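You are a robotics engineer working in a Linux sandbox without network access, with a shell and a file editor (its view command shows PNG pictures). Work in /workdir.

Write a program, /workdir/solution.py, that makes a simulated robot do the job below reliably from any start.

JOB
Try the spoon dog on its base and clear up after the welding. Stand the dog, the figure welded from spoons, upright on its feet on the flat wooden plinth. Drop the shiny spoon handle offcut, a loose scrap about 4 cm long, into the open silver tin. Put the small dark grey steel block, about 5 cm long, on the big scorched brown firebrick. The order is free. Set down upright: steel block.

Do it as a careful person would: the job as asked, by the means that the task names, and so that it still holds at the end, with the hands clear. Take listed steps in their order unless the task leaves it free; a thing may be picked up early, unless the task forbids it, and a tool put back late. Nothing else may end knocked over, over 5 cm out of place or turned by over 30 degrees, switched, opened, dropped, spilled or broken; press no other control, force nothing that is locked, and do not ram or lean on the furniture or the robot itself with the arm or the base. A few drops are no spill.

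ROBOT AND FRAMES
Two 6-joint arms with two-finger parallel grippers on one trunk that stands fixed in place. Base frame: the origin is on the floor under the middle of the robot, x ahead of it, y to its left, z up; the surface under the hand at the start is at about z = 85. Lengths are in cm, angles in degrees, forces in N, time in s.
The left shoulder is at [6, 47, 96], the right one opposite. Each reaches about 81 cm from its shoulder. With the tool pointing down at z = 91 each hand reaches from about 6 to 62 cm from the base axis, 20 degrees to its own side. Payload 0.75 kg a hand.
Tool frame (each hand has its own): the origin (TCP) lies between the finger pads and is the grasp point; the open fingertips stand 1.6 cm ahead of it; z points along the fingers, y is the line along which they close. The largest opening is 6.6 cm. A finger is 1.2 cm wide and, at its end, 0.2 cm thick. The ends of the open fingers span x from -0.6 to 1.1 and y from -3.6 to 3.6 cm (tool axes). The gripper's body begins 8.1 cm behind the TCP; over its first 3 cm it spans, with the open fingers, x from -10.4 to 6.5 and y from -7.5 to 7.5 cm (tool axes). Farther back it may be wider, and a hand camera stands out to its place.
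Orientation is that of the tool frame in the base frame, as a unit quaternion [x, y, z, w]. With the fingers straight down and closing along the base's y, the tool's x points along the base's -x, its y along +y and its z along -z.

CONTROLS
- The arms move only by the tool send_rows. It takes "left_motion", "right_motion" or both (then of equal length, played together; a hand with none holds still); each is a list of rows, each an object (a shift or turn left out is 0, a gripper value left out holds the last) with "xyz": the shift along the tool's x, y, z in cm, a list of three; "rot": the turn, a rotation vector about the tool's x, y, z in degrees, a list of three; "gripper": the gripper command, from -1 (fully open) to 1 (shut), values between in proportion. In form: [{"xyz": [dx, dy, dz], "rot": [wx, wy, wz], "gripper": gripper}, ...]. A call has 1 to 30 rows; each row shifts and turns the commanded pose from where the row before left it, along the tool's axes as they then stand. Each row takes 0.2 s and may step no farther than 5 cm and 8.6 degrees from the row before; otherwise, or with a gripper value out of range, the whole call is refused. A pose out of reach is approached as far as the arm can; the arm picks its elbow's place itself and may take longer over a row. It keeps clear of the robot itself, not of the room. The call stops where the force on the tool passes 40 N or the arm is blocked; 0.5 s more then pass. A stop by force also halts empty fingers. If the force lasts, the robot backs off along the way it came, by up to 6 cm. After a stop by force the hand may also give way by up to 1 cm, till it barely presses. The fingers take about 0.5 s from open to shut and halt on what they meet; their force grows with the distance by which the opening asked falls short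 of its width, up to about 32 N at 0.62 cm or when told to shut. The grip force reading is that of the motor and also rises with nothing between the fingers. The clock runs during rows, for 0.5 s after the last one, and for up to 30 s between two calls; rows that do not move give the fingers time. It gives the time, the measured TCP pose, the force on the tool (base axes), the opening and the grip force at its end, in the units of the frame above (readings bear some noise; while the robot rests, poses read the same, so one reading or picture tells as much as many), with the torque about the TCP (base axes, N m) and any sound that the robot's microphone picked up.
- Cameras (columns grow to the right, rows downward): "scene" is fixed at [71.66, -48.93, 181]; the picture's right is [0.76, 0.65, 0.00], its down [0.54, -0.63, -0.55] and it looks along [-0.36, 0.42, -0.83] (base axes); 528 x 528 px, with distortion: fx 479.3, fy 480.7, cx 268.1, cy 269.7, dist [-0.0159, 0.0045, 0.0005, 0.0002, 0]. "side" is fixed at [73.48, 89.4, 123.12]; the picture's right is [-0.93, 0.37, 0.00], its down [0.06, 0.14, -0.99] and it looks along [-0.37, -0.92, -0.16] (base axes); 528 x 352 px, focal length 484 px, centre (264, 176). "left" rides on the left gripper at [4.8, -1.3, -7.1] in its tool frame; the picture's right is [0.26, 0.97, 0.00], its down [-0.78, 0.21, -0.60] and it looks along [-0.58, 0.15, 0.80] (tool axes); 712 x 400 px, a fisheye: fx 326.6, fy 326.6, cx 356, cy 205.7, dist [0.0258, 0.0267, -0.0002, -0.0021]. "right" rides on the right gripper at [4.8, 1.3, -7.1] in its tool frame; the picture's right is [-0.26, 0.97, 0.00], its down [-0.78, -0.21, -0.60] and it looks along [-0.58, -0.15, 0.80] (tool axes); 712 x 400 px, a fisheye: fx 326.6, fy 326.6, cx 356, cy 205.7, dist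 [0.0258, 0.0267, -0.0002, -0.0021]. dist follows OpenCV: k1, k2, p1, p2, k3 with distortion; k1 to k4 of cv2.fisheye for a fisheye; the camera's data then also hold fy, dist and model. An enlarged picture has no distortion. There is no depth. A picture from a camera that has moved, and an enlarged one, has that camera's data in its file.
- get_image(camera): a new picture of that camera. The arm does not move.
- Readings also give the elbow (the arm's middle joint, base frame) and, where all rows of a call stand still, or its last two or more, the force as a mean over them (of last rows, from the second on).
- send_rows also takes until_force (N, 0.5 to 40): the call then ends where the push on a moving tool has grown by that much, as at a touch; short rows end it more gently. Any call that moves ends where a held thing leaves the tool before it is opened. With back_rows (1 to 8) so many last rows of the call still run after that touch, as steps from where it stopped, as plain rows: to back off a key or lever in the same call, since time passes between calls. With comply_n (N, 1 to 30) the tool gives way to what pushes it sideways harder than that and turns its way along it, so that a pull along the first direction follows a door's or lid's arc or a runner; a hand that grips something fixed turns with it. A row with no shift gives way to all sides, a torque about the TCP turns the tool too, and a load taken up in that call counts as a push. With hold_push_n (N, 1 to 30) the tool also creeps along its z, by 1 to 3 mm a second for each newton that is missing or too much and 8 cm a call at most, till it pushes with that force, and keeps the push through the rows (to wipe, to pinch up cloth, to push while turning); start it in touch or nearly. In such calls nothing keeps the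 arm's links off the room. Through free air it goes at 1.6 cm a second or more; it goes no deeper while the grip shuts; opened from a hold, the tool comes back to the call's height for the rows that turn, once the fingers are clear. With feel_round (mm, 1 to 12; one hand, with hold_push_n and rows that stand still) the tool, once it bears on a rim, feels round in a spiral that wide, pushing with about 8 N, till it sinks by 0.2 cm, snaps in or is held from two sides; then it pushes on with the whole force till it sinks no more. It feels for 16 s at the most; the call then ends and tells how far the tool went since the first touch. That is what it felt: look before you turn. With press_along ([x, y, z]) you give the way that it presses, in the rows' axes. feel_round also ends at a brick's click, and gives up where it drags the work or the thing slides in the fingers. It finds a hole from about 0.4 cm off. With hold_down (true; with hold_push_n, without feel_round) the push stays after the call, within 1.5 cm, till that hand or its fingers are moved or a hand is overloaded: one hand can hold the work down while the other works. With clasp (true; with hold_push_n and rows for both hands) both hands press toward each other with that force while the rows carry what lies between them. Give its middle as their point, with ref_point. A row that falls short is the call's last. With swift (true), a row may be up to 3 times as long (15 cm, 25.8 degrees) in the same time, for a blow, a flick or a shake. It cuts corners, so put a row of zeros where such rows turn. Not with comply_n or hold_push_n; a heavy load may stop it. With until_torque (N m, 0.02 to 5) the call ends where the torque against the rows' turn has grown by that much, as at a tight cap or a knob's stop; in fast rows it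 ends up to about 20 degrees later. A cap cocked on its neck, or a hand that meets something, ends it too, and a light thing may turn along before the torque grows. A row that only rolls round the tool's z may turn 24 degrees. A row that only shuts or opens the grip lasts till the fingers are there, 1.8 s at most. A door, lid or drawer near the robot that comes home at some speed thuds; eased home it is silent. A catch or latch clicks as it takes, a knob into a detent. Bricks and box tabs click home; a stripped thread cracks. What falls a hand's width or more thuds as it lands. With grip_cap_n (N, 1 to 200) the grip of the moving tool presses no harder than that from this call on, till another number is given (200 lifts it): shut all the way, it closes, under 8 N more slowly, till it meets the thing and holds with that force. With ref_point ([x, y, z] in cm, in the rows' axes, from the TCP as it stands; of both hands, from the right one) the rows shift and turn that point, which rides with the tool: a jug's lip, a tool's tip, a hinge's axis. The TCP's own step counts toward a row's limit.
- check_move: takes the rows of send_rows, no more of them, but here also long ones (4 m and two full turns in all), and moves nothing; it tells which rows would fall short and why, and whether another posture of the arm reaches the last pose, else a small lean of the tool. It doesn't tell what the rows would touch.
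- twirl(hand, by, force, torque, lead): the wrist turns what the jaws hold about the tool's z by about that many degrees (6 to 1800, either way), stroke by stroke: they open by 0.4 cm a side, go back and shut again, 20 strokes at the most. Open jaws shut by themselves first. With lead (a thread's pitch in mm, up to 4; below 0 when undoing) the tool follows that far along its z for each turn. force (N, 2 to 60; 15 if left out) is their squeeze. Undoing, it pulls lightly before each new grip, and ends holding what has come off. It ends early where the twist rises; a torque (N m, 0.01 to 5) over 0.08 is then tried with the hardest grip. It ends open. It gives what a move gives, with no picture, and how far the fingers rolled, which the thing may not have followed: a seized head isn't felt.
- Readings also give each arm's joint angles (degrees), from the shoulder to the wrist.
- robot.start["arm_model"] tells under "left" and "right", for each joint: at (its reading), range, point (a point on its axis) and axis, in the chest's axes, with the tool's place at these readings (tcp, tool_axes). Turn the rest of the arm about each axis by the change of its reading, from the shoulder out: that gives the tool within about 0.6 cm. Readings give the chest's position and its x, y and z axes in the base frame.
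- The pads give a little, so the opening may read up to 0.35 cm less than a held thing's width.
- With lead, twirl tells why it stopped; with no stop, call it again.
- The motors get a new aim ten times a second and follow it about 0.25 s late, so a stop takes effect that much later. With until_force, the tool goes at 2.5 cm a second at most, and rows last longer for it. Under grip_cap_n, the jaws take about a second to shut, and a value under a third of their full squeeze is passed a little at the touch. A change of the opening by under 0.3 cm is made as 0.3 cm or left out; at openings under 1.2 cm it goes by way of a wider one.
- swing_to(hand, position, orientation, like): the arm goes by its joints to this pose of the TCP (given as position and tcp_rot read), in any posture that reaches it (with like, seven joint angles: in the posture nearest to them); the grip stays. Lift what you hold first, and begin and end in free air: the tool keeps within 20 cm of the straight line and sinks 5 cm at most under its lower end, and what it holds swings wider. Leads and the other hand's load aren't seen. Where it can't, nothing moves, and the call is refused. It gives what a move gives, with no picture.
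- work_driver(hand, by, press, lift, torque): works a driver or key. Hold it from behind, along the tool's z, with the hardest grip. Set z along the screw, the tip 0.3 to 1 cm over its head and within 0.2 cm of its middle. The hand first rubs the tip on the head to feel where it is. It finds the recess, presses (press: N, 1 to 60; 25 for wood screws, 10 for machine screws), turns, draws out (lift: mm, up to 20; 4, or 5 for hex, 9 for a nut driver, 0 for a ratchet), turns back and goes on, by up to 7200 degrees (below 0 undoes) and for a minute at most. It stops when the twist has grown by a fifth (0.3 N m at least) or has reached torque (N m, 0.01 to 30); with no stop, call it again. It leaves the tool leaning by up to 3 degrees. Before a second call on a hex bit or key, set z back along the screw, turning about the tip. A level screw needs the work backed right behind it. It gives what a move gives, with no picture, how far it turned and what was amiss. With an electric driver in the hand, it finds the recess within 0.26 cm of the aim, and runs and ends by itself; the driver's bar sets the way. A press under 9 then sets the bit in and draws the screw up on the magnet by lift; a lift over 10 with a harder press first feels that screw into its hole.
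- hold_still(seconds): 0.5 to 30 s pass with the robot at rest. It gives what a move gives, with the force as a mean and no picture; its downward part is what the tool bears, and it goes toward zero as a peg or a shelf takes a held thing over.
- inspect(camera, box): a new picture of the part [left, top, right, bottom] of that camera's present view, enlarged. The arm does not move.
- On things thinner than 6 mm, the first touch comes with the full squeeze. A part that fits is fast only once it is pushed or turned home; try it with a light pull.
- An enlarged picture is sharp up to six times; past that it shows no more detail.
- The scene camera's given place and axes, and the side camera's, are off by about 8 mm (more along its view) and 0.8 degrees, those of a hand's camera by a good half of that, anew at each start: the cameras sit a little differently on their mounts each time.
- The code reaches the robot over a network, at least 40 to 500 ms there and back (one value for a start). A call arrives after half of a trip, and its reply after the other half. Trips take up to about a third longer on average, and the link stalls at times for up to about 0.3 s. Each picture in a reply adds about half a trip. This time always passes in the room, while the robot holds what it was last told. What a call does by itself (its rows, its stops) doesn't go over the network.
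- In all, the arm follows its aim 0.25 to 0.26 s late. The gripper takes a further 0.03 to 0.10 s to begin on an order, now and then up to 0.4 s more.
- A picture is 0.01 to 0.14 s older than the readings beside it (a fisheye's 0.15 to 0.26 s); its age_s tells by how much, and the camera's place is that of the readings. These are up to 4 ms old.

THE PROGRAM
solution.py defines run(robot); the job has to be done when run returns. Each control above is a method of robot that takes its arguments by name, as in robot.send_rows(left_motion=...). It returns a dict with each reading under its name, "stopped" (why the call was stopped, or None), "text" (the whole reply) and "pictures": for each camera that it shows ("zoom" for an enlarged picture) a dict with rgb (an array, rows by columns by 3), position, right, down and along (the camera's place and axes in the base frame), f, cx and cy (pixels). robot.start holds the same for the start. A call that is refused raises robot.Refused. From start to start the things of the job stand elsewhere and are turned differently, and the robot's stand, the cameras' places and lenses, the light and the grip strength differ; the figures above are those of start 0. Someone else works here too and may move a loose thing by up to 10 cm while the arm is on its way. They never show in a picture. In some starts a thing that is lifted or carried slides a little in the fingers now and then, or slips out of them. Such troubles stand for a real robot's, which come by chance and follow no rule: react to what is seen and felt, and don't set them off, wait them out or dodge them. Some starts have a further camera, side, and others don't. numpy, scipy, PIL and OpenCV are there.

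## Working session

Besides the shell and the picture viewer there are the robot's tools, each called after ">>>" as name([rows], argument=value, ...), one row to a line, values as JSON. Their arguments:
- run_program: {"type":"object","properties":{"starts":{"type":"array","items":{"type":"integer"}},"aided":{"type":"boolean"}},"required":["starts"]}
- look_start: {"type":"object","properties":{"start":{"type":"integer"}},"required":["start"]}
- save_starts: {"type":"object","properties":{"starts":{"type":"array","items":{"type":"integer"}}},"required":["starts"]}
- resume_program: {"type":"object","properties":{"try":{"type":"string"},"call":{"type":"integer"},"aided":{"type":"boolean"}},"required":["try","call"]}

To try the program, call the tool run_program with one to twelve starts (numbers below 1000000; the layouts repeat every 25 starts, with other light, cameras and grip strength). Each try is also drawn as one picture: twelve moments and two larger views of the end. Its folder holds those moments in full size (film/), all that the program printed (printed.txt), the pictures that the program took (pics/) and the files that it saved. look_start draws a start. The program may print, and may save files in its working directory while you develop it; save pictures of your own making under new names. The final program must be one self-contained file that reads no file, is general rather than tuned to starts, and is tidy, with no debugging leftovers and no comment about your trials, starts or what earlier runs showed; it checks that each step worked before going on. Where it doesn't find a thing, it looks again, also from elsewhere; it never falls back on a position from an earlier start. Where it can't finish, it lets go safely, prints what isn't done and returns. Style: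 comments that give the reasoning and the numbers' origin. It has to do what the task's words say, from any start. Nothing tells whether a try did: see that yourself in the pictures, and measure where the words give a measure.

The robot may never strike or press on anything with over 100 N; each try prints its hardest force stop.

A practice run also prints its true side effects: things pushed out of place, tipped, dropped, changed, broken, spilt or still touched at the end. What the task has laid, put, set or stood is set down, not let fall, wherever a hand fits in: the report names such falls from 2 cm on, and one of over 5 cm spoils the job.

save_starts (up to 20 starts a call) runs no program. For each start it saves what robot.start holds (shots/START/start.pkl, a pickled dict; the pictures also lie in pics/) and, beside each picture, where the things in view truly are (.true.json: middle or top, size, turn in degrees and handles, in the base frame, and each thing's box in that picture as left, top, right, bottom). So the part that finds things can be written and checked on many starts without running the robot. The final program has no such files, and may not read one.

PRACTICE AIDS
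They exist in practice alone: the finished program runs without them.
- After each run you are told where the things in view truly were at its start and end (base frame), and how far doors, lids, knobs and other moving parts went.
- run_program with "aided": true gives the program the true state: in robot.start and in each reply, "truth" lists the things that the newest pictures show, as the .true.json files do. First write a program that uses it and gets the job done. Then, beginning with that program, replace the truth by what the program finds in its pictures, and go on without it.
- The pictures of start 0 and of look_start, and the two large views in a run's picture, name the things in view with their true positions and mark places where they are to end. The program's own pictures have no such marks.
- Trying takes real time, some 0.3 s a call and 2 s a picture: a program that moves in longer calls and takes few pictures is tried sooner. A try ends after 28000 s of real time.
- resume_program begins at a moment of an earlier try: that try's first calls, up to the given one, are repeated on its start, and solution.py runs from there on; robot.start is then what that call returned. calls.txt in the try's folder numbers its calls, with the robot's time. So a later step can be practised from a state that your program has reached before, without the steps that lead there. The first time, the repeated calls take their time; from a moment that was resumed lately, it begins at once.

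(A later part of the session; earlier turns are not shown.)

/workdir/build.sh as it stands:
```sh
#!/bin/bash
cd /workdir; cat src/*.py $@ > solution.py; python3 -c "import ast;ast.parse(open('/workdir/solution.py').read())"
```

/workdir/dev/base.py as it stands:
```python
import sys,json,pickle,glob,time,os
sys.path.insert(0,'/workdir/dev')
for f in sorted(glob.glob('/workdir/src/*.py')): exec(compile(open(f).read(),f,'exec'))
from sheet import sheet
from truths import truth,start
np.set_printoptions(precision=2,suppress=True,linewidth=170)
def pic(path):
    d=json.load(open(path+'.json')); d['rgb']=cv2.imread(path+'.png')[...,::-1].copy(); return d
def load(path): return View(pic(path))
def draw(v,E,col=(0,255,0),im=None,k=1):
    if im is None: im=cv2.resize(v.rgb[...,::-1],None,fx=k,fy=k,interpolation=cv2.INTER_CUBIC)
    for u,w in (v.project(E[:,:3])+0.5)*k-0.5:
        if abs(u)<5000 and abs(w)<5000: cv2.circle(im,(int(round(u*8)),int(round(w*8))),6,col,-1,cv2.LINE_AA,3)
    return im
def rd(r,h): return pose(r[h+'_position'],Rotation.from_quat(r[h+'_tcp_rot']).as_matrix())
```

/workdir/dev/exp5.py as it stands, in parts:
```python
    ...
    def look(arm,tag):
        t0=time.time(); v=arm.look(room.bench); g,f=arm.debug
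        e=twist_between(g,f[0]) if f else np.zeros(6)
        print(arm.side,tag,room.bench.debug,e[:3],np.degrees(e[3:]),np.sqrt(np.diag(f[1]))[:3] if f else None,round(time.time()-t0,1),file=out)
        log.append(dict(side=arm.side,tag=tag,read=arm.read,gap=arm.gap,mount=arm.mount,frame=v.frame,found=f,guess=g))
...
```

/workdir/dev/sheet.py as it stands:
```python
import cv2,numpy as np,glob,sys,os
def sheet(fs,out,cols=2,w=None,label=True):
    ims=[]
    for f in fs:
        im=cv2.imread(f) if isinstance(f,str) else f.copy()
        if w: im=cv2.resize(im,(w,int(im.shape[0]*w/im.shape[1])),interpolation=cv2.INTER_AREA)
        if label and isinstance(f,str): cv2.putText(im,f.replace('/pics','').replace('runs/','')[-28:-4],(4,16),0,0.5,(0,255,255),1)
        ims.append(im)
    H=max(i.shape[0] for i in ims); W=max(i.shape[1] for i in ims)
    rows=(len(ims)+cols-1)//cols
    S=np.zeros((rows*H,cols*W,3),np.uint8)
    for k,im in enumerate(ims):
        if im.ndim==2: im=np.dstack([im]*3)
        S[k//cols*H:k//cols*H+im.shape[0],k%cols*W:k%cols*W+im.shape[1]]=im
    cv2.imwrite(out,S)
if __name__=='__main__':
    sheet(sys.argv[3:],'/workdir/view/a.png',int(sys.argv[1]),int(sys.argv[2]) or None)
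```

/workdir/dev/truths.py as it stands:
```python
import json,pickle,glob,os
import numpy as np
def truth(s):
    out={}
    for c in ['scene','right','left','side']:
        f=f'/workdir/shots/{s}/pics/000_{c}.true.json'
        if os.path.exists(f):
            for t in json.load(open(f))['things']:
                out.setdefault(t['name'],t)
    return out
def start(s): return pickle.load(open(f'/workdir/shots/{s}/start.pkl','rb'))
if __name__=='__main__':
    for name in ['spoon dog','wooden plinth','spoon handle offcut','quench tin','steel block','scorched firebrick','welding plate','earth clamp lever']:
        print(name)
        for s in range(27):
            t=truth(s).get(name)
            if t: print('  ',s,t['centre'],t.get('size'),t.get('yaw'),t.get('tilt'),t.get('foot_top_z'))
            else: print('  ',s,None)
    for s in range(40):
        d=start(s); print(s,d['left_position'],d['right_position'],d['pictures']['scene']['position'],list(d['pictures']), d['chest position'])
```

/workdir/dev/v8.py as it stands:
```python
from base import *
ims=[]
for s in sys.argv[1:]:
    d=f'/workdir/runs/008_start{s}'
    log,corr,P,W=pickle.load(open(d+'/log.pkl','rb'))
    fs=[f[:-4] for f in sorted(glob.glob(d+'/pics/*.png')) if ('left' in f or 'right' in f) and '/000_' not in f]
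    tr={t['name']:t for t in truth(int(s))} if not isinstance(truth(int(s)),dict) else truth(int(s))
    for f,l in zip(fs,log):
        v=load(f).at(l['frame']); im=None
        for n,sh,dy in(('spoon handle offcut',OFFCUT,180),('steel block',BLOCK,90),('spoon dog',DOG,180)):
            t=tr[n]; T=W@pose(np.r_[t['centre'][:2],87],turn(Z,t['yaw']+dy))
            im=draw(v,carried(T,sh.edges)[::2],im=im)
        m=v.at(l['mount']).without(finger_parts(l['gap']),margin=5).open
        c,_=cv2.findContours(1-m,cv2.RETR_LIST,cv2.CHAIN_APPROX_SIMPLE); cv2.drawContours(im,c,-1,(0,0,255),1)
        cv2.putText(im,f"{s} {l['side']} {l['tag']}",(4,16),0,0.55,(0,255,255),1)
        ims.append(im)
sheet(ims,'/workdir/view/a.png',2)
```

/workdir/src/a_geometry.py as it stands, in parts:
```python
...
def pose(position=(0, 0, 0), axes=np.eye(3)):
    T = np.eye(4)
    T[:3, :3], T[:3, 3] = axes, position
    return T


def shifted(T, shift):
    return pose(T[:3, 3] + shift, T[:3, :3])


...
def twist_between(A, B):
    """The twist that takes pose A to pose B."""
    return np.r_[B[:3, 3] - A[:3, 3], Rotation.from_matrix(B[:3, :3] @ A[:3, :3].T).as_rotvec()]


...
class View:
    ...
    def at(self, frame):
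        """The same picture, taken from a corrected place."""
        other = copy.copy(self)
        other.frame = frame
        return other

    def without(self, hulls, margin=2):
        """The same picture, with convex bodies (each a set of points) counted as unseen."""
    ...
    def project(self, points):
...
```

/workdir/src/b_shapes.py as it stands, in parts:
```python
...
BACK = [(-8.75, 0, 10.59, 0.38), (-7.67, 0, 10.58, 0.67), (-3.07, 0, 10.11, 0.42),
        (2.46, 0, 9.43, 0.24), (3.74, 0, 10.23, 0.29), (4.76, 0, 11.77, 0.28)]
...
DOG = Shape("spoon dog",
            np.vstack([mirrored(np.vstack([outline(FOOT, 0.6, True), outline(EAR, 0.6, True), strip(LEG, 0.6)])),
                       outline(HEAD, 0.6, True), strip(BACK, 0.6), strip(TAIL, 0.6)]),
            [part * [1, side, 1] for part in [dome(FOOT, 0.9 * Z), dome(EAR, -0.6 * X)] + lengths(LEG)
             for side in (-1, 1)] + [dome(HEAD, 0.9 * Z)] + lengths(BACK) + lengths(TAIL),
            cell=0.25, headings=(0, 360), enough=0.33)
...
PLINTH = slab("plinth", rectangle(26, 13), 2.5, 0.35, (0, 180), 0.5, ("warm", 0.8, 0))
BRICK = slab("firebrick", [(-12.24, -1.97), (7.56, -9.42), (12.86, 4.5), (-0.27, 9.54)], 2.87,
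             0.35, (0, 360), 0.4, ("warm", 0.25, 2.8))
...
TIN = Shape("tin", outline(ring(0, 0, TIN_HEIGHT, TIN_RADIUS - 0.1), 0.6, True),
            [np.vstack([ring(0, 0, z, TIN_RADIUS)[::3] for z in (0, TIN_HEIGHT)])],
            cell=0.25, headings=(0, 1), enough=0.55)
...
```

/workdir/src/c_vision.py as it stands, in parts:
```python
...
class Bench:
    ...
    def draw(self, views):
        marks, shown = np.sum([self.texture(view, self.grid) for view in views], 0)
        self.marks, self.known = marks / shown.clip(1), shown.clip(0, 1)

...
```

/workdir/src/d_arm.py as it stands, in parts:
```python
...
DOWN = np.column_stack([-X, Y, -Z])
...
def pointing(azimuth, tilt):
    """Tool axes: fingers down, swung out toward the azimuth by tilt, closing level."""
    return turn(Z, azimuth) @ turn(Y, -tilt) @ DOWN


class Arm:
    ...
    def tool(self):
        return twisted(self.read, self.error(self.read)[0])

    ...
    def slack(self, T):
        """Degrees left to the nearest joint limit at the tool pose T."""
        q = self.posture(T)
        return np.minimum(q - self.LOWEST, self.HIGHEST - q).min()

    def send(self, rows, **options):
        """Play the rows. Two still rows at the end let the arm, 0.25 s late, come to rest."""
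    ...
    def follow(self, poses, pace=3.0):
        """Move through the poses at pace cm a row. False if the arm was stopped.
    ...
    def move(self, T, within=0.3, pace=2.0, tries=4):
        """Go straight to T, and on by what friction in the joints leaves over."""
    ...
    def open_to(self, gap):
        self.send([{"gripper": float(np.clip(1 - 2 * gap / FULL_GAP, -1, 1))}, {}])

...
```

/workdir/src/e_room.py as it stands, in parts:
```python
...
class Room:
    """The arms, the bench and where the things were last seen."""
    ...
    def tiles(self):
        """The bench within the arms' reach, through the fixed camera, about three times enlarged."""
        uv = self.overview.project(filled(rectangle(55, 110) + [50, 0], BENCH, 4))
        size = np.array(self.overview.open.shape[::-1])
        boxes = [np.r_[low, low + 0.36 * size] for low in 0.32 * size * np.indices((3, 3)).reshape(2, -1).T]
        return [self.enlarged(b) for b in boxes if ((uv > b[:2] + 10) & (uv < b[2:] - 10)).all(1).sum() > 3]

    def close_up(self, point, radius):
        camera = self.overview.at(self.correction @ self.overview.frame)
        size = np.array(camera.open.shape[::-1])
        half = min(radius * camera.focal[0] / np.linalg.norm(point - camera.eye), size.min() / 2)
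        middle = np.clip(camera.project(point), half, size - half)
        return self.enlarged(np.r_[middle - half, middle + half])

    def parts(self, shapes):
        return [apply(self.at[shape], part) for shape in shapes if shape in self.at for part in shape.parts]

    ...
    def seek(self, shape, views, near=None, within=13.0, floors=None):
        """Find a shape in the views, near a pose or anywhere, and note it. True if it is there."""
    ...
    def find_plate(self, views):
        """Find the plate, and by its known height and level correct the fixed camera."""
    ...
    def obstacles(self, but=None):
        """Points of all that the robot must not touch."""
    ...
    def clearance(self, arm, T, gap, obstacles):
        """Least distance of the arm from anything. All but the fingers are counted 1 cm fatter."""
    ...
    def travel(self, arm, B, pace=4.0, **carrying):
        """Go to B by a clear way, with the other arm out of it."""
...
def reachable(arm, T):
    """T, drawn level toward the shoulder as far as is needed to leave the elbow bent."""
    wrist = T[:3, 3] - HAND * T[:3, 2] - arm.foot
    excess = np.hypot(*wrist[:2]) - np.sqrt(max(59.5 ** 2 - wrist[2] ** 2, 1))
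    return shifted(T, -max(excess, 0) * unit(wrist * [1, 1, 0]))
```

View /workdir/view/a.png

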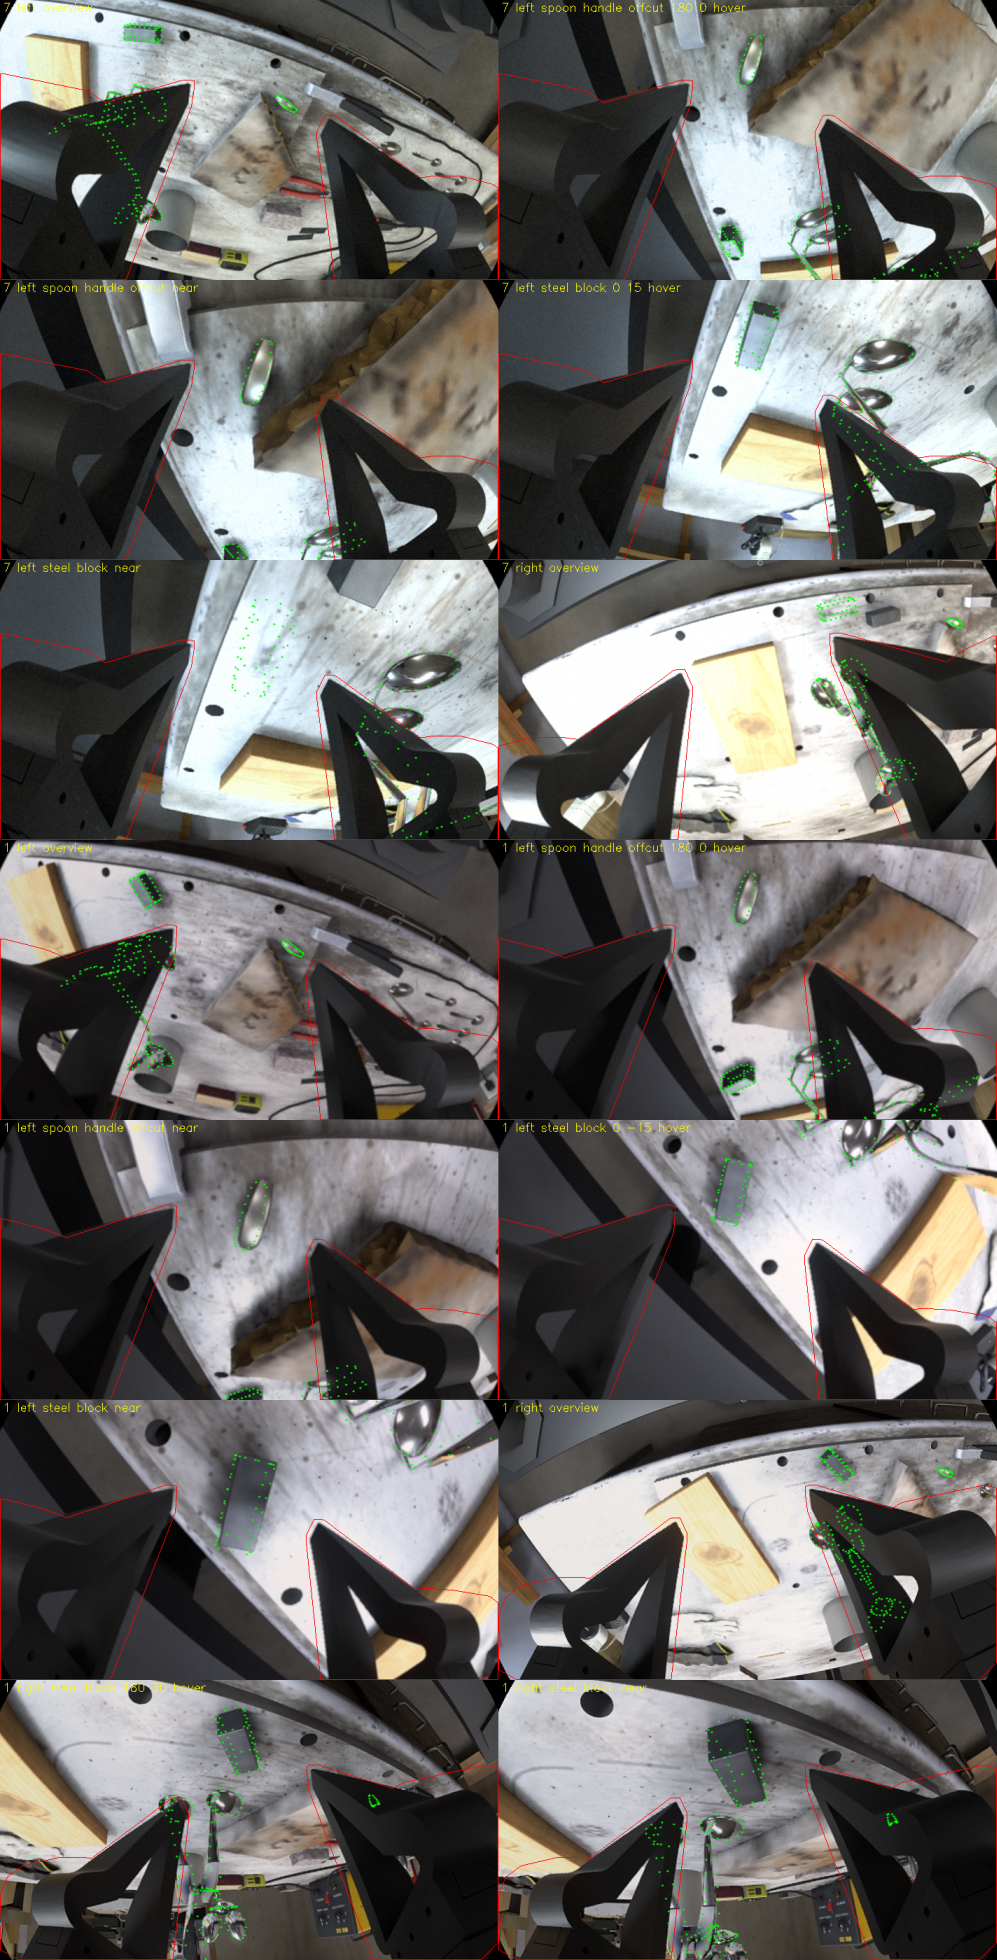

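```bash
cd /workdir
cat > dev/exp6.py <<'E'
import pickle,time
np.set_printoptions(precision=2,suppress=True,linewidth=170)
def hold(point, azimuth, tilt, depth):
    axes = pointing(azimuth, tilt)
    return pose(point - axes @ (0.4, 0, 1.62 - depth), axes)
def run(robot):
    room=Room(robot); out=open('out.txt','w')
    for arm in room.arms: arm.follow([arm.home],4)
    views=room.find_plate(room.tiles()); P=room.bench.plate
    for shape,floor in((TIN,85),(DOG,87),(PLINTH,87),(BRICK,87)): room.seek(shape,views,floors=[floor])
    room.bench.draw([v.without(room.parts(room.at)) for v in views])
    def tell(tag,arm):
        r=robot.inspect(camera='side' if 'side' in robot.start['pictures'] and 0 else 'scene',box=box)
        t={t['name']:t for t in r['truth']}.get('spoon dog')
        rp=arm.reply
        print(tag,t and (t['centre'],t['yaw'],t['tilt']),'gap',arm.gap,rp[arm.side+'_grip_force'],'F',rp[arm.side+'_force'],'z',arm.tool[2,3].round(2),rp['stopped'],file=out,flush=True)
    c=room.overview.project(room.at[DOG][:3,3]+8*Z); box=[int(c[0]-90),int(c[1]-90),int(c[0]+90),int(c[1]+90)]
    arm=room.arms[1]
    room.travel(arm,reachable(arm,pose((27,P[1,3]-10,113),DOWN))); arm.look(room.bench)
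    for u,tilt in((-3,0),(-1,15),(1,25),(-3,0)):
        w=np.interp(u,[b[0] for b in BACK],[b[2] for b in BACK])
        grip=hold((u,0,w),0,tilt,0.9); G=room.at[DOG]@grip
        print('hold',u,tilt,'slack',arm.slack(G).round(),'clear',[round(room.clearance(arm,G@pose(-d*Z),3.5,room.obstacles()),1) for d in(0,3,8)],file=out)
        if arm.slack(G)<0: continue
        arm.open_to(4); room.travel(arm,G@pose(-8*Z))
        v=arm.look(room.bench); room.seek(DOG,[room.close_up(room.at[DOG][:3,3]+8*Z,22),v],near=room.at[DOG],floors=[87]); G=room.at[DOG]@grip
        arm.follow([G@pose(-3*Z)],2); v=arm.look(room.bench)
        arm.move(G,0.2,1); v=arm.look(room.bench); print('  off',twist_between(arm.tool,G)[:3],file=out); tell('before',arm)
        arm.open_to(2); arm.send([{'gripper':-0.2+k*0.2} for k in range(3,7)]+[{}]); tell('shut',arm)
        A=arm.tool; arm.follow([shifted(A,1.5*Z)],0.5); tell('up1',arm); arm.look(room.bench)
        arm.follow([shifted(A,3.5*Z)],0.7); tell('up3',arm)
        arm.follow([shifted(A,3.5*Z-4*Y),shifted(A,3.5*Z)],1.5); tell('swung',arm)
        robot.hold_still(seconds=10); tell('waited',arm); arm.look(room.bench)
        arm.follow([shifted(A,0.8*Z)],0.7)
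        for z in(0.4,0,-0.3): arm.follow([shifted(A,z*Z)],0.3); tell(f'down {z}',arm)
        arm.open_to(4); tell('open',arm); arm.follow([arm.tool@pose(-8*Z)],1.5); tell('clear',arm)
        v=arm.look(room.bench)
        if not room.seek(DOG,[room.close_up(room.at[DOG][:3,3]+8*Z,22),v],near=room.at[DOG],floors=[87]): break
    print(arm.reply['text'],file=out); out.close()
E
./build.sh dev/exp6.py; python3 - <<'E'
import sys; sys.path.insert(0,'/workdir/dev')
from truths import truth
for s in range(25):
    t=truth(s); t=t if isinstance(t,dict) else {x['name']:x for x in t}
    f=lambda n:(t[n]['centre'][:2],t[n]['yaw']) if n in t else None
    print(s,'dog',f('spoon dog')[0],'plinth',*f('wooden plinth'),'block',f('steel block'),'tin',f('quench tin') and f('quench tin')[0])
E
```

```text
0 dog [43.6, -12.2] plinth [40.0, -33.6] -172.0 block ([25.6, -5.9], -11.0) tin [72.0, -18.6]
1 dog [48.6, 12.8] plinth [43.1, -11.9] 17.0 block ([31.3, 9.8], 129.0) tin [72.6, 13.8]
2 dog [43.6, 7.8] plinth [34.4, -16.0] 1.0 block ([25.7, 12.4], -164.0) tin [66.0, 7.4]
3 dog [43.6, -12.2] plinth [34.2, -37.9] -6.0 block ([26.4, -16.0], 42.0) tin [71.5, -13.1]
4 dog [43.6, 12.8] plinth [38.0, -7.9] -176.0 block ([27.5, 18.1], -8.0) tin [71.6, 14.7]
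5 dog [43.6, 2.8] plinth [39.5, -17.6] 0.0 block ([26.7, 6.3], -174.0) tin [69.3, 9.8]
6 dog [43.6, 7.8] plinth [35.9, -16.3] -11.0 block ([25.9, 6.5], -135.0) tin [67.8, 14.3]
7 dog [48.6, 7.8] plinth [47.0, -11.1] -179.0 block ([30.5, 5.1], -173.0) tin [69.9, 15.4]
8 dog [43.6, -2.2] plinth [41.0, -22.6] 178.0 block ([25.6, 3.8], 96.0) tin [66.0, -6.9]
9 dog [43.6, 12.8] plinth [39.5, -8.3] 166.0 block ([25.5, 25.9], 27.0) tin [66.8, 12.7]
10 dog [43.6, 17.8] plinth [38.5, -7.3] -177.0 block ([25.1, 24.5], 163.0) tin [74.1, 16.9]
11 dog [43.6, 17.8] plinth [37.9, -2.4] 3.0 block ([27.4, 18.6], 9.0) tin [75.3, 24.2]
12 dog [43.6, -12.2] plinth [38.5, -37.5] 9.0 block ([26.5, -7.6], 2.0) tin [71.5, -19.4]
13 dog [43.6, -12.2] plinth [36.6, -36.8] 18.0 block ([26.5, -14.3], -42.0) tin [70.1, -13.3]
14 dog [48.6, 12.8] plinth [38.6, -12.2] 166.0 block ([31.3, 10.5], -131.0) tin [73.8, 18.2]
15 dog [43.6, 7.8] plinth [35.7, -16.0] -165.0 block ([25.6, 10.2], 31.0) tin [65.3, 8.4]
16 dog [43.6, -12.2] plinth [37.6, -32.2] 6.0 block ([25.3, -11.4], -53.0) tin [73.2, -21.7]
17 dog [48.6, -17.2] plinth [44.1, -40.0] 7.0 block ([29.8, -6.6], 152.0) tin [72.0, -27.9]
18 dog [43.6, 12.8] plinth [35.5, -8.8] -172.0 block ([25.7, 14.1], -101.0) tin [66.5, 8.5]
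19 dog [43.6, -12.2] plinth [34.4, -31.5] -175.0 block ([26.8, -11.7], 175.0) tin [72.9, -20.3]
20 dog [43.6, 7.8] plinth [39.9, -17.9] -173.0 block ([28.0, 17.0], -90.0) tin [67.2, 8.8]
21 dog [43.6, -12.2] plinth [39.7, -32.3] 172.0 block ([27.5, -6.8], 17.0) tin [73.0, -19.1]
22 dog [43.6, 17.8] plinth [35.8, -4.7] -171.0 block ([25.2, 30.7], 27.0) tin [74.3, 22.3]
23 dog [43.6, 7.8] plinth [36.8, -15.6] 10.0 block ([25.9, 18.0], -162.0) tin [68.0, 6.3]
24 dog [43.6, 2.8] plinth [38.5, -19.1] 176.0 block ([25.7, 8.5], -89.0) tin [70.0, 10.8]
```

>>> run_program(starts=[0], aided=true)

```text
start 0: the program ran to its end; ended at 71 s after 45 calls; force stops 0; side effects: none; picture: runs/009_start0/film.png
truly, at the start (base frame, cm): spoon dog middle [43.6, -12.2, 96.2], turned -152.0 degrees; wooden plinth middle [40.0, -33.6, 88.2], turned -172.0 degrees; spoon handle offcut middle [30.4, 9.5, 87.5], turned -112.0 degrees; quench tin middle [72.0, -18.6, 90.7], turned 3.0 degrees; steel block middle [25.6, -5.9, 88.2], turned -11.0 degrees; scorched firebrick middle [41.9, 6.8, 88.5], turned -90.0 degrees; bent spoon leg middle [32.9, 36.7, 91.1], turned -80.0 degrees; welding plate middle [38.8, -15.3, 86.0], turned -90.0 degrees; teaspoon middle [31.5, 51.0, 85.4], turned -90.0 degrees; teaspoon middle [39.9, 48.5, 85.4], turned -93.0 degrees; bent spoon leg middle [37.6, 29.5, 91.1], turned -110.0 degrees; teaspoon middle [44.6, 48.0, 85.4], turned -86.0 degrees; spoon handle middle [34.1, 62.5, 85.4], turned to 0.0 degrees (shut 0.0, open 90.0); spoon handle middle [39.2, 61.5, 85.4], turned to 0.0 degrees (shut 0.0, open 90.0); spoon handle middle [44.8, 61.5, 85.4], turned to 0.0 degrees (shut 0.0, open 90.0); earth clamp lever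 middle [26.3, 20.0, 89.8], turned to -1.0 degrees (shut 0.0, open 22.0)
truly, at the end (base frame, cm): spoon dog middle [41.2, -12.5, 93.1], turned -139.0 degrees; wooden plinth middle [40.0, -33.6, 88.2], turned -172.0 degrees; spoon handle offcut middle [30.4, 9.5, 87.5], turned -112.0 degrees; quench tin middle [72.0, -18.6, 90.7], turned 3.0 degrees; steel block middle [25.6, -5.9, 88.2], turned -11.0 degrees; scorched firebrick middle [41.9, 6.8, 88.5], turned -90.0 degrees; welding plate middle [38.8, -15.3, 86.0], turned -90.0 degrees; bent spoon leg middle [32.9, 36.7, 91.1], turned -80.0 degrees; teaspoon middle [31.5, 51.0, 85.4], turned -90.0 degrees; teaspoon middle [39.9, 48.5, 85.4], turned -93.0 degrees; bent spoon leg middle [37.6, 29.5, 91.1], turned -110.0 degrees; spoon handle middle [34.1, 62.5, 85.4], turned to 0.0 degrees (shut 0.0, open 90.0); teaspoon middle [44.6, 48.0, 85.4], turned -86.0 degrees; spoon handle middle [39.2, 61.5, 85.4], turned to 0.0 degrees (shut 0.0, open 90.0); earth clamp lever middle [26.3, 20.0, 89.8], turned to -1.0 degrees (shut 0.0, open 22.0); spoon handle middle [44.8, 61.5, 85.4], turned to 0.0 degrees (shut 0.0, open 90.0)
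truly, parts that move: spoon handle turns from 0 (shut) to 90 (open) degrees: 0 at the start, 0 to 0 on the way, 0 at the end; spoon handle turns from 0 (shut) to 90 (open) degrees: 0 at the start, 0 to 0 on the way, 0 at the end; spoon handle turns from 0 (shut) to 90 (open) degrees: 0 at the start, 0 to 0 on the way, 0 at the end; earth clamp lever turns from 0 (shut) to 22 (open) degrees: -1 at the start, -1 to -1 on the way, -1 at the end
```

```bash
cd /workdir && cat runs/009_start0/out.txt; python3 dev/sheet.py 4 440 $(ls runs/009_start0/pics/*.png | tail -n +11 | head -20)
```

```text
hold -3 0 slack 34.0 clear [np.float64(1.2), np.float64(2.3), np.float64(6.4)]
  off [-0.06 -0.11 -0.09]
before ([43.6, -12.2, 96.2], -152.0, 0) gap 3.99 0.0 F [19.0, 16.4, 4.5] z 97.93 None
shut ([43.4, -12.3, 95.8], -152.0, 9) gap 0.88 9.0 F [1.1, 0.3, 0.4] z 98.07 None
up1 ([42.7, -12.7, 95.9], -151.0, 25) gap 0.88 8.5 F [-3.5, -2.5, -10.2] z 99.05 None
up3 ([42.8, -12.4, 98.1], -151.0, 25) gap 0.88 8.1 F [-0.6, 0.1, -10.2] z 101.22 None
swung ([42.8, -12.8, 100.5], -151.0, 22) gap 0.88 8.1 F [-16.6, -15.3, -11.8] z 103.54 None
waited ([42.8, -12.7, 100.5], -150.0, 22) gap 0.88 8.1 F [-16.6, -15.3, -11.8] z 103.54 None
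down 0.4 ([42.8, -12.4, 94.9], -151.0, 25) gap 0.88 8.2 F [6.2, 5.5, 4.5] z 98.06 None
down 0 ([42.9, -12.4, 94.7], -151.0, 25) gap 0.88 8.2 F [6.6, 6.7, 3.7] z 97.84 None
down -0.3 ([42.8, -12.5, 94.5], -151.0, 26) gap 0.88 8.4 F [11.1, 9.2, 5.4] z 97.7 None
open ([41.2, -12.5, 93.1], -139.0, 39) gap 3.99 0.0 F [9.6, 8.3, 4.1] z 97.59 None
clear ([41.2, -12.5, 93.1], -139.0, 39) gap 3.99 0.1 F [-16.2, -14.0, -10.1] z 105.97 None
t: 69.0
left_position: [23.91, 46.88, 113.79]
left_tcp_rot: [0.001, 1.0, 0.002, -0.001]
left_force: [1.2, -0.5, 0.0]
left_mean force: [1.08, -0.2, 0.11]
left_moment: [0.0, -0.02, -0.01]
left_finger_gap: 6.59
left_grip_force: 0.1
left_joint angles: [0.6, -31.6, 0.0, 104.0, -0.2, 107.8, 0.3]
left_elbow: [-4.61, 47.11, 124.69]
right_position: [41.09, -14.25, 106.09]
right_tcp_rot: [-0.224, 0.974, 0.013, -0.024]
right_force: [-16.2, -14.0, -10.1]
right_mean force: [-14.83, -13.62, -10.35]
right_moment: [0.32, -0.29, 0.01]
right_finger_gap: 3.99
right_grip_force: 0.1
right_joint angles: [41.9, 27.8, 0.0, 50.1, 2.7, 103.9, 16.6]
right_elbow: [20.3, -34.09, 119.79]
right joints allow a turn about the tool's z of: [150.0, -190.0]
chest position: [0.0, -0.01, 96.01]
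chest axes: [[1.0, 0.0, 0.0], [0.0, 1.0, 0.0], [0.0, 0.0, 1.0]]
```

View /workdir/view/a.png

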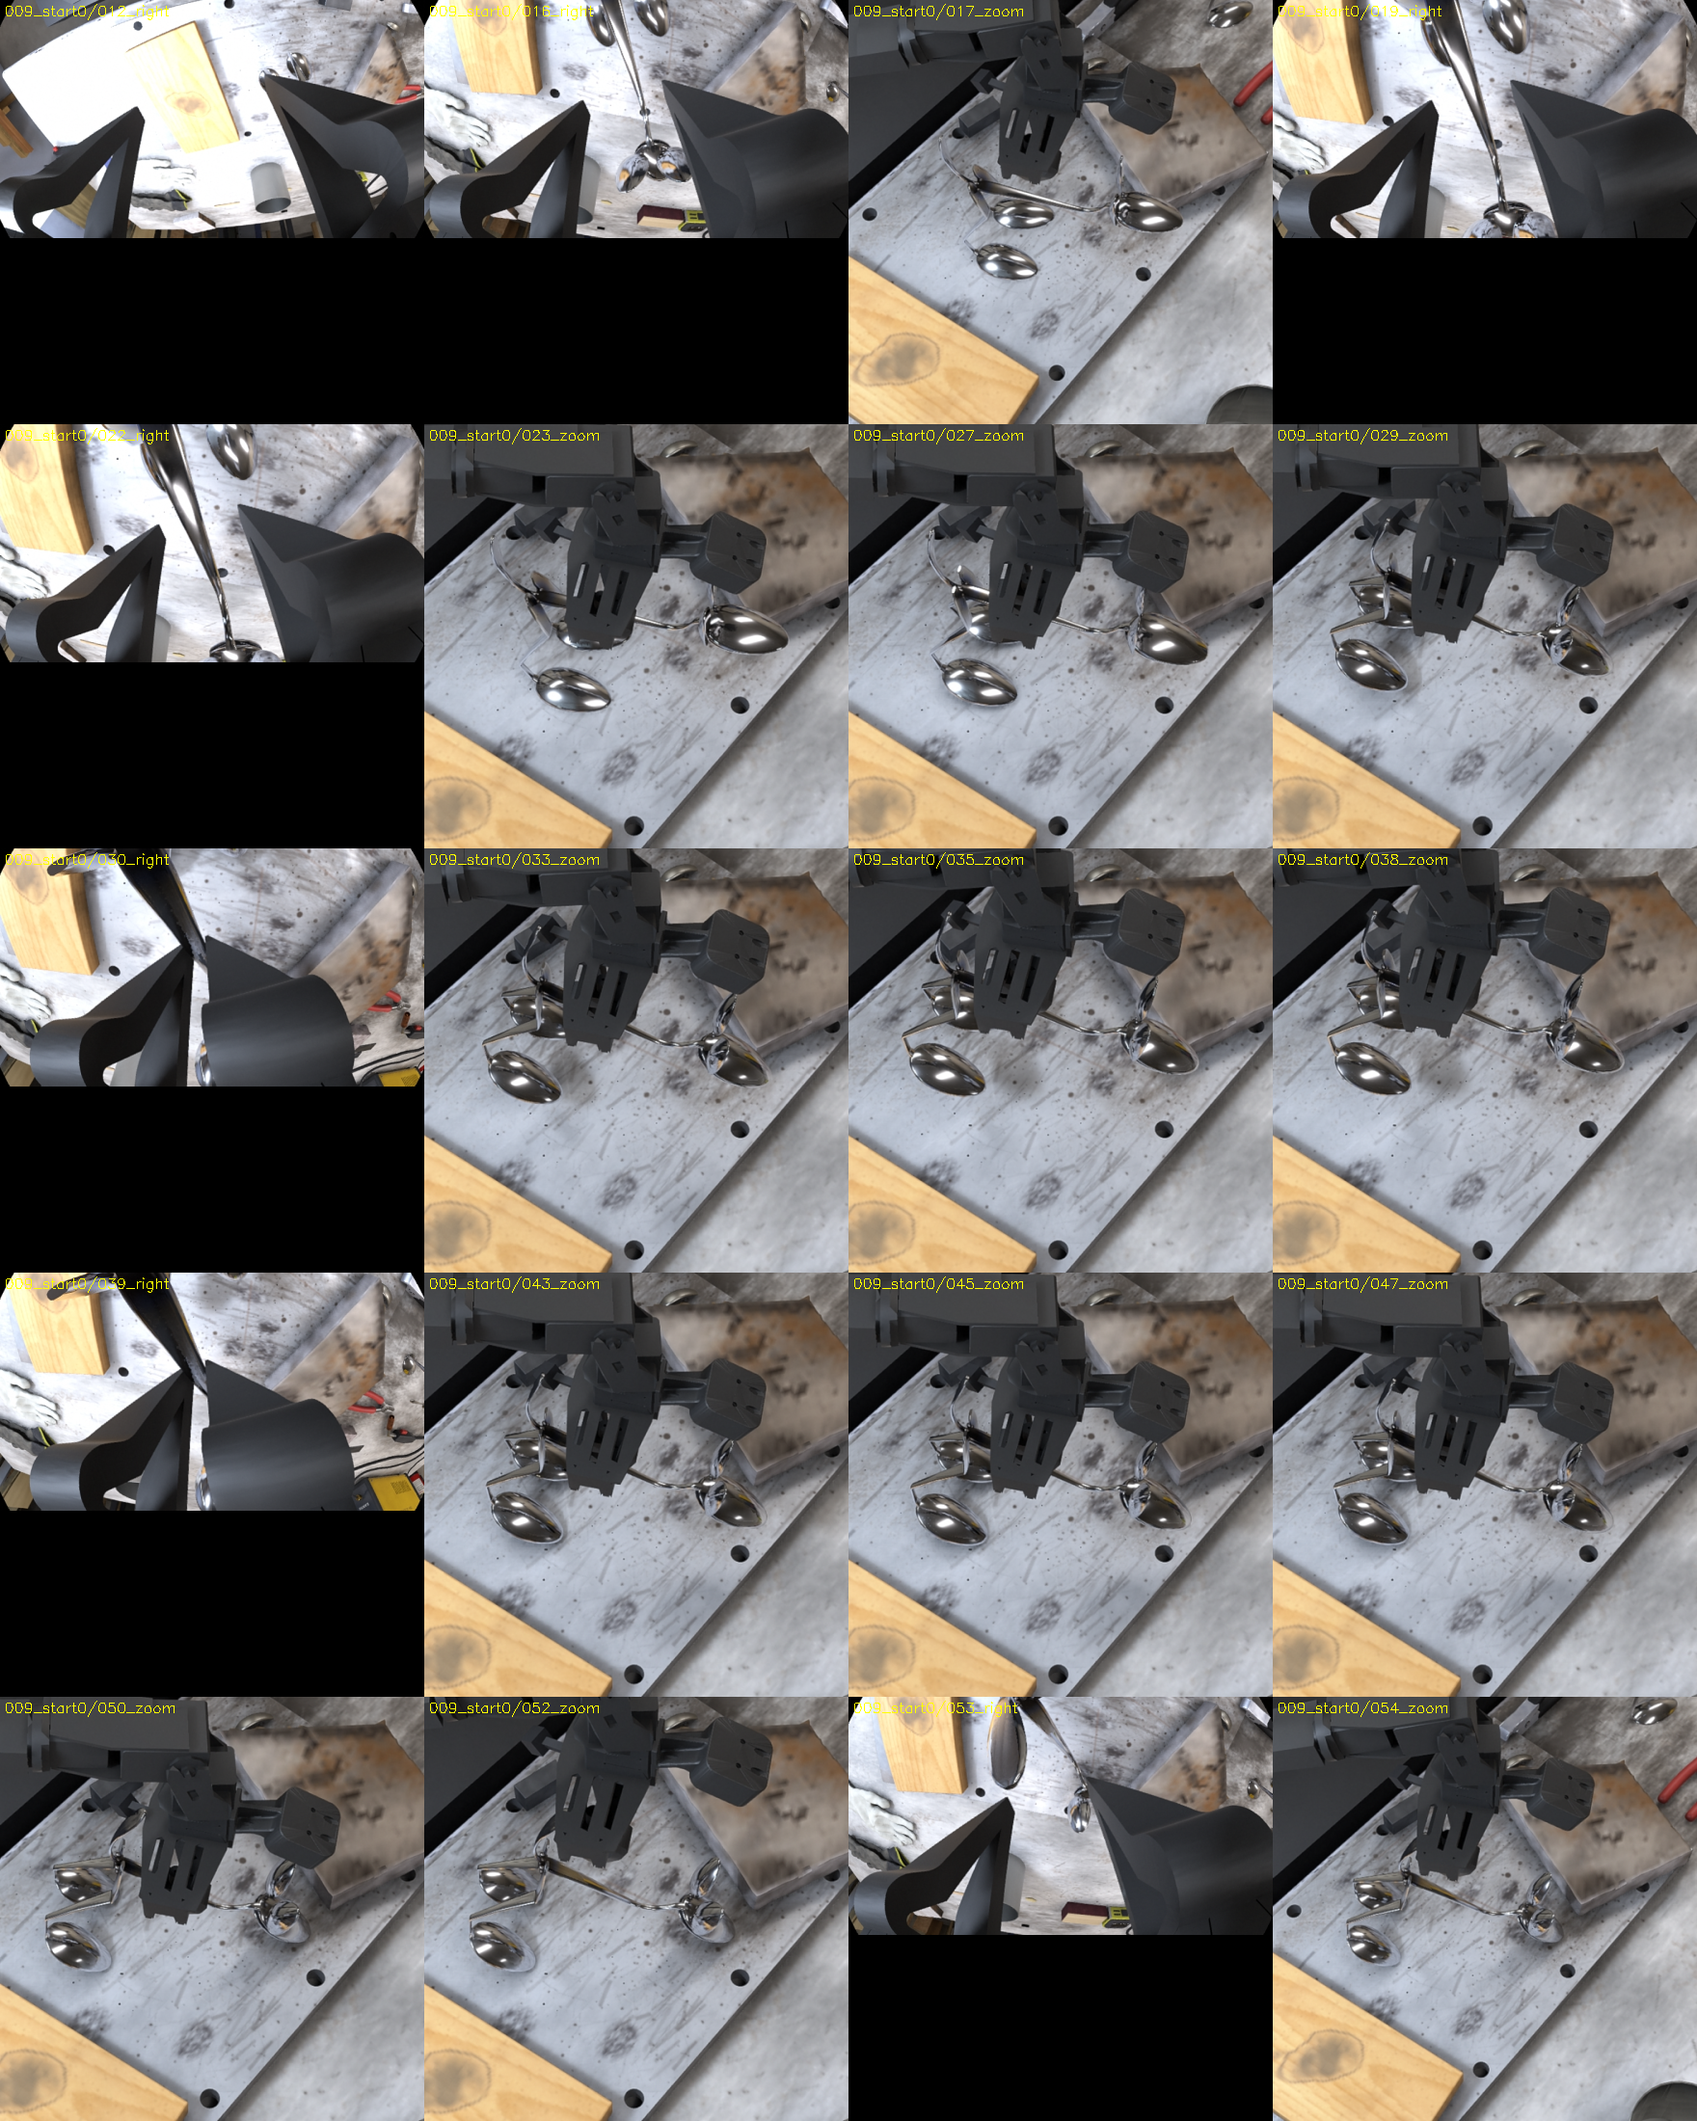

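```bash
cd /workdir && sed -n 12,30p runs/009_start0/calls.txt; cat > solution.py <<'E'
def run(robot):
    out=open('out.txt','w')
    def go(tag,rows,**k):
        r=robot.send_rows(right_motion=rows,**k)
        p=robot.inspect(camera='scene',box=[180,230,360,410]); t={t['name']:t for t in p['truth']}.get('spoon dog')
        print(tag,t and (t['centre'],t['yaw'],t['tilt']),'gap',r['right_finger_gap'],r['right_grip_force'],'F',r['right_force'],r['right_position'],r['t'],r['stopped'],file=out,flush=True)
        return r
    go('still',[{}])
    r=go('shut',[{'gripper':1},{},{}]); print(r['text'],file=out)
    go('wait',[{}]*5)
    go('again',[{'gripper':1},{},{}])
    go('cap200',[{'gripper':1},{},{}],grip_cap_n=200)
    go('up',[{'xyz':[0,0,-0.5]}]*6+[{},{}])
    go('wait',[{}]*15)
E
```

```text
12 20.3 s send_rows
13 20.6 s get_image
14 21.7 s inspect
15 24.0 s send_rows
16 24.3 s get_image
17 26.5 s send_rows
18 26.7 s get_image
19 27.5 s inspect
20 29.4 s send_rows
21 36.3 s send_rows
22 36.5 s inspect
23 38.4 s send_rows
24 38.6 s inspect
25 38.9 s get_image
26 41.4 s send_rows
27 41.6 s inspect
28 44.1 s send_rows
29 44.3 s inspect
30 55.1 s hold_still
```

>>> resume_program(try="009_start0", call=19, aided=true)

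```text
start 0: the program ran to its end; ended at 43 s after 14 calls; force stops 0; side effects: spoon dog is still touched; picture: runs/010_start0/film.png
truly, at the start (base frame, cm): spoon dog middle [43.6, -12.2, 96.2], turned -152.0 degrees; wooden plinth middle [40.0, -33.6, 88.2], turned -172.0 degrees; spoon handle offcut middle [30.4, 9.5, 87.5], turned -112.0 degrees; quench tin middle [72.0, -18.6, 90.7], turned 3.0 degrees; steel block middle [25.6, -5.9, 88.2], turned -11.0 degrees; scorched firebrick middle [41.9, 6.8, 88.5], turned -90.0 degrees; bent spoon leg middle [32.9, 36.7, 91.1], turned -80.0 degrees; welding plate middle [38.8, -15.3, 86.0], turned -90.0 degrees; teaspoon middle [31.5, 51.0, 85.4], turned -90.0 degrees; teaspoon middle [39.9, 48.5, 85.4], turned -93.0 degrees; bent spoon leg middle [37.6, 29.5, 91.1], turned -110.0 degrees; teaspoon middle [44.6, 48.0, 85.4], turned -86.0 degrees; spoon handle middle [34.1, 62.5, 85.4], turned to 0.0 degrees (shut 0.0, open 90.0); spoon handle middle [39.2, 61.5, 85.4], turned to 0.0 degrees (shut 0.0, open 90.0); spoon handle middle [44.8, 61.5, 85.4], turned to 0.0 degrees (shut 0.0, open 90.0); earth clamp lever middle [26.3, 20.0, 89.8], turned to -1.0 degrees (shut 0.0, open 22.0)
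truly, at the end (base frame, cm): spoon dog middle [43.5, -12.2, 99.0], turned -151.0 degrees; wooden plinth middle [40.0, -33.6, 88.2], turned -172.0 degrees; spoon handle offcut middle [30.4, 9.5, 87.5], turned -112.0 degrees; quench tin middle [72.0, -18.6, 90.7], turned 3.0 degrees; steel block middle [25.6, -5.9, 88.2], turned -11.0 degrees; scorched firebrick middle [41.9, 6.8, 88.5], turned -90.0 degrees; welding plate middle [38.8, -15.3, 86.0], turned -90.0 degrees; bent spoon leg middle [32.9, 36.7, 91.1], turned -80.0 degrees; teaspoon middle [31.5, 51.0, 85.4], turned -90.0 degrees; teaspoon middle [39.9, 48.5, 85.4], turned -93.0 degrees; bent spoon leg middle [37.6, 29.5, 91.1], turned -110.0 degrees; spoon handle middle [34.1, 62.5, 85.4], turned to 0.0 degrees (shut 0.0, open 90.0); teaspoon middle [44.6, 48.0, 85.4], turned -86.0 degrees; spoon handle middle [39.2, 61.5, 85.4], turned to 0.0 degrees (shut 0.0, open 90.0); earth clamp lever middle [26.3, 20.0, 89.8], turned to -1.0 degrees (shut 0.0, open 22.0); spoon handle middle [44.8, 61.5, 85.4], turned to 0.0 degrees (shut 0.0, open 90.0)
truly, parts that move: spoon handle turns from 0 (shut) to 90 (open) degrees: 0 at the start, 0 to 0 on the way, 0 at the end; spoon handle turns from 0 (shut) to 90 (open) degrees: 0 at the start, 0 to 0 on the way, 0 at the end; spoon handle turns from 0 (shut) to 90 (open) degrees: 0 at the start, 0 to 0 on the way, 0 at the end; earth clamp lever turns from 0 (shut) to 22 (open) degrees: -1 at the start, -1 to -1 on the way, -1 at the end
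```

```bash
cd /workdir && cat runs/010_start0/out.txt | grep -v '^left_\|^chest'
```

```text
still ([43.6, -12.2, 96.2], -152.0, 0) gap 3.99 0.0 F [15.7, 15.0, 3.1] [41.32, -13.91, 98.07] 28.6 None
shut ([43.6, -12.1, 96.2], -151.0, 0) gap 0.82 31.9 F [17.8, 14.9, 3.8] [41.32, -13.92, 98.03] 30.5 None
t: 30.5
right_position: [41.32, -13.92, 98.03]
right_tcp_rot: [-0.218, 0.976, 0.014, -0.027]
right_force: [17.8, 14.9, 3.8]
right_mean force: [17.89, 16.04, 3.52]
right_moment: [-0.25, 0.35, 0.02]
right_finger_gap: 0.82
right_grip_force: 31.9
right_joint angles: [41.9, 27.4, 0.0, 66.3, 3.0, 88.3, 16.5]
right_elbow: [20.2, -34.3, 119.89]
right joints allow a turn about the tool's z of: [150.0, -190.0]
wait ([43.6, -12.2, 96.2], -151.0, 0) gap 0.82 31.9 F [15.5, 14.3, 1.0] [41.29, -13.94, 98.03] 32.5 None
again ([43.5, -12.2, 96.2], -151.0, 0) gap 0.82 32.1 F [13.9, 12.5, 0.7] [41.28, -13.95, 98.03] 34.2 None
cap200 ([43.5, -12.2, 96.2], -151.0, 0) gap 0.82 32.0 F [13.1, 11.8, 0.9] [41.25, -13.97, 98.08] 35.9 None
up ([43.5, -12.2, 98.8], -151.0, 0) gap 0.82 32.0 F [-3.4, -2.1, -9.6] [41.22, -14.04, 100.65] 38.6 None
wait ([43.5, -12.2, 99.0], -151.0, 0) gap 0.82 32.0 F [-0.4, 0.2, -7.6] [41.27, -14.03, 100.82] 42.7 None
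```

```bash
cd /workdir
cat > solution.py <<'E'
def run(robot):
    out=open('out.txt','w')
    def go(tag,rows,show=True,**k):
        r=robot.send_rows(right_motion=rows,**k)
        if not show: return
        p=robot.inspect(camera='scene',box=[180,230,360,410]); t={t['name']:t for t in p['truth']}.get('spoon dog')
        print(tag,t and (t['centre'],t['yaw'],t['tilt']),'gap',r['right_finger_gap'],r['right_grip_force'],'F',r['right_force'],r['right_position'],r['t'],r['stopped'],file=out,flush=True)
        return t['tilt']
    for a,up in((0,0.5),(0,1.0),(-2,0),(3,0),(-4,0),(5,0),(7,0),(9,0),(12,0)):
        ref=[-0.8 if a>0 else 6.0,0,10.82]
        go('shut',[{'gripper':1},{},{}],False)
        go('up',[{'xyz':[0,0,-0.5]}]*4+[{},{}],False)
        go('turn',[{'rot':[0,a/4,0]}]*4+[{},{}],False,ref_point=ref)
        go(f'down {a} {up}',[{'xyz':[0,0,(2-up)/4]}]*4+[{},{}])
        t=go('   open',[{'gripper':-0.2}]+[{}]*12)
        if t>20: break
        go('back',[{'xyz':[0,0,up]},{'rot':[0,-a/2,0]},{'rot':[0,-a/2,0]},{},{}],False,ref_point=ref)
E
```

```text
(no output)
```

>>> resume_program(try="009_start0", call=19, aided=true)

```text
start 0: the program ran to its end; ended at 106 s after 47 calls; force stops 0; side effects: spoon dog is still touched; picture: runs/011_start0/film.png
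truly, at the start (base frame, cm): spoon dog middle [43.6, -12.2, 96.2], turned -152.0 degrees; wooden plinth middle [40.0, -33.6, 88.2], turned -172.0 degrees; spoon handle offcut middle [30.4, 9.5, 87.5], turned -112.0 degrees; quench tin middle [72.0, -18.6, 90.7], turned 3.0 degrees; steel block middle [25.6, -5.9, 88.2], turned -11.0 degrees; scorched firebrick middle [41.9, 6.8, 88.5], turned -90.0 degrees; bent spoon leg middle [32.9, 36.7, 91.1], turned -80.0 degrees; welding plate middle [38.8, -15.3, 86.0], turned -90.0 degrees; teaspoon middle [31.5, 51.0, 85.4], turned -90.0 degrees; teaspoon middle [39.9, 48.5, 85.4], turned -93.0 degrees; bent spoon leg middle [37.6, 29.5, 91.1], turned -110.0 degrees; teaspoon middle [44.6, 48.0, 85.4], turned -86.0 degrees; spoon handle middle [34.1, 62.5, 85.4], turned to 0.0 degrees (shut 0.0, open 90.0); spoon handle middle [39.2, 61.5, 85.4], turned to 0.0 degrees (shut 0.0, open 90.0); spoon handle middle [44.8, 61.5, 85.4], turned to 0.0 degrees (shut 0.0, open 90.0); earth clamp lever middle [26.3, 20.0, 89.8], turned to -1.0 degrees (shut 0.0, open 22.0)
truly, at the end (base frame, cm): spoon dog middle [44.1, -9.6, 94.0], turned -130.0 degrees; wooden plinth middle [40.0, -33.6, 88.2], turned -172.0 degrees; spoon handle offcut middle [30.4, 9.5, 87.5], turned -112.0 degrees; quench tin middle [72.0, -18.6, 90.7], turned 3.0 degrees; steel block middle [25.6, -5.9, 88.2], turned -11.0 degrees; scorched firebrick middle [41.9, 6.8, 88.5], turned -90.0 degrees; welding plate middle [38.8, -15.3, 86.0], turned -90.0 degrees; bent spoon leg middle [32.9, 36.7, 91.1], turned -80.0 degrees; teaspoon middle [31.5, 51.0, 85.4], turned -90.0 degrees; teaspoon middle [39.9, 48.5, 85.4], turned -93.0 degrees; bent spoon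 leg middle [37.6, 29.5, 91.1], turned -110.0 degrees; spoon handle middle [34.1, 62.5, 85.4], turned to 0.0 degrees (shut 0.0, open 90.0); teaspoon middle [44.6, 48.0, 85.4], turned -86.0 degrees; spoon handle middle [39.2, 61.5, 85.4], turned to 0.0 degrees (shut 0.0, open 90.0); earth clamp lever middle [26.3, 20.0, 89.8], turned to -1.0 degrees (shut 0.0, open 22.0); spoon handle middle [44.8, 61.5, 85.4], turned to 0.0 degrees (shut 0.0, open 90.0)
truly, parts that move: spoon handle turns from 0 (shut) to 90 (open) degrees: 0 at the start, 0 to 0 on the way, 0 at the end; spoon handle turns from 0 (shut) to 90 (open) degrees: 0 at the start, 0 to 0 on the way, 0 at the end; spoon handle turns from 0 (shut) to 90 (open) degrees: 0 at the start, 0 to 0 on the way, 0 at the end; earth clamp lever turns from 0 (shut) to 22 (open) degrees: -1 at the start, -1 to -1 on the way, -1 at the end
```

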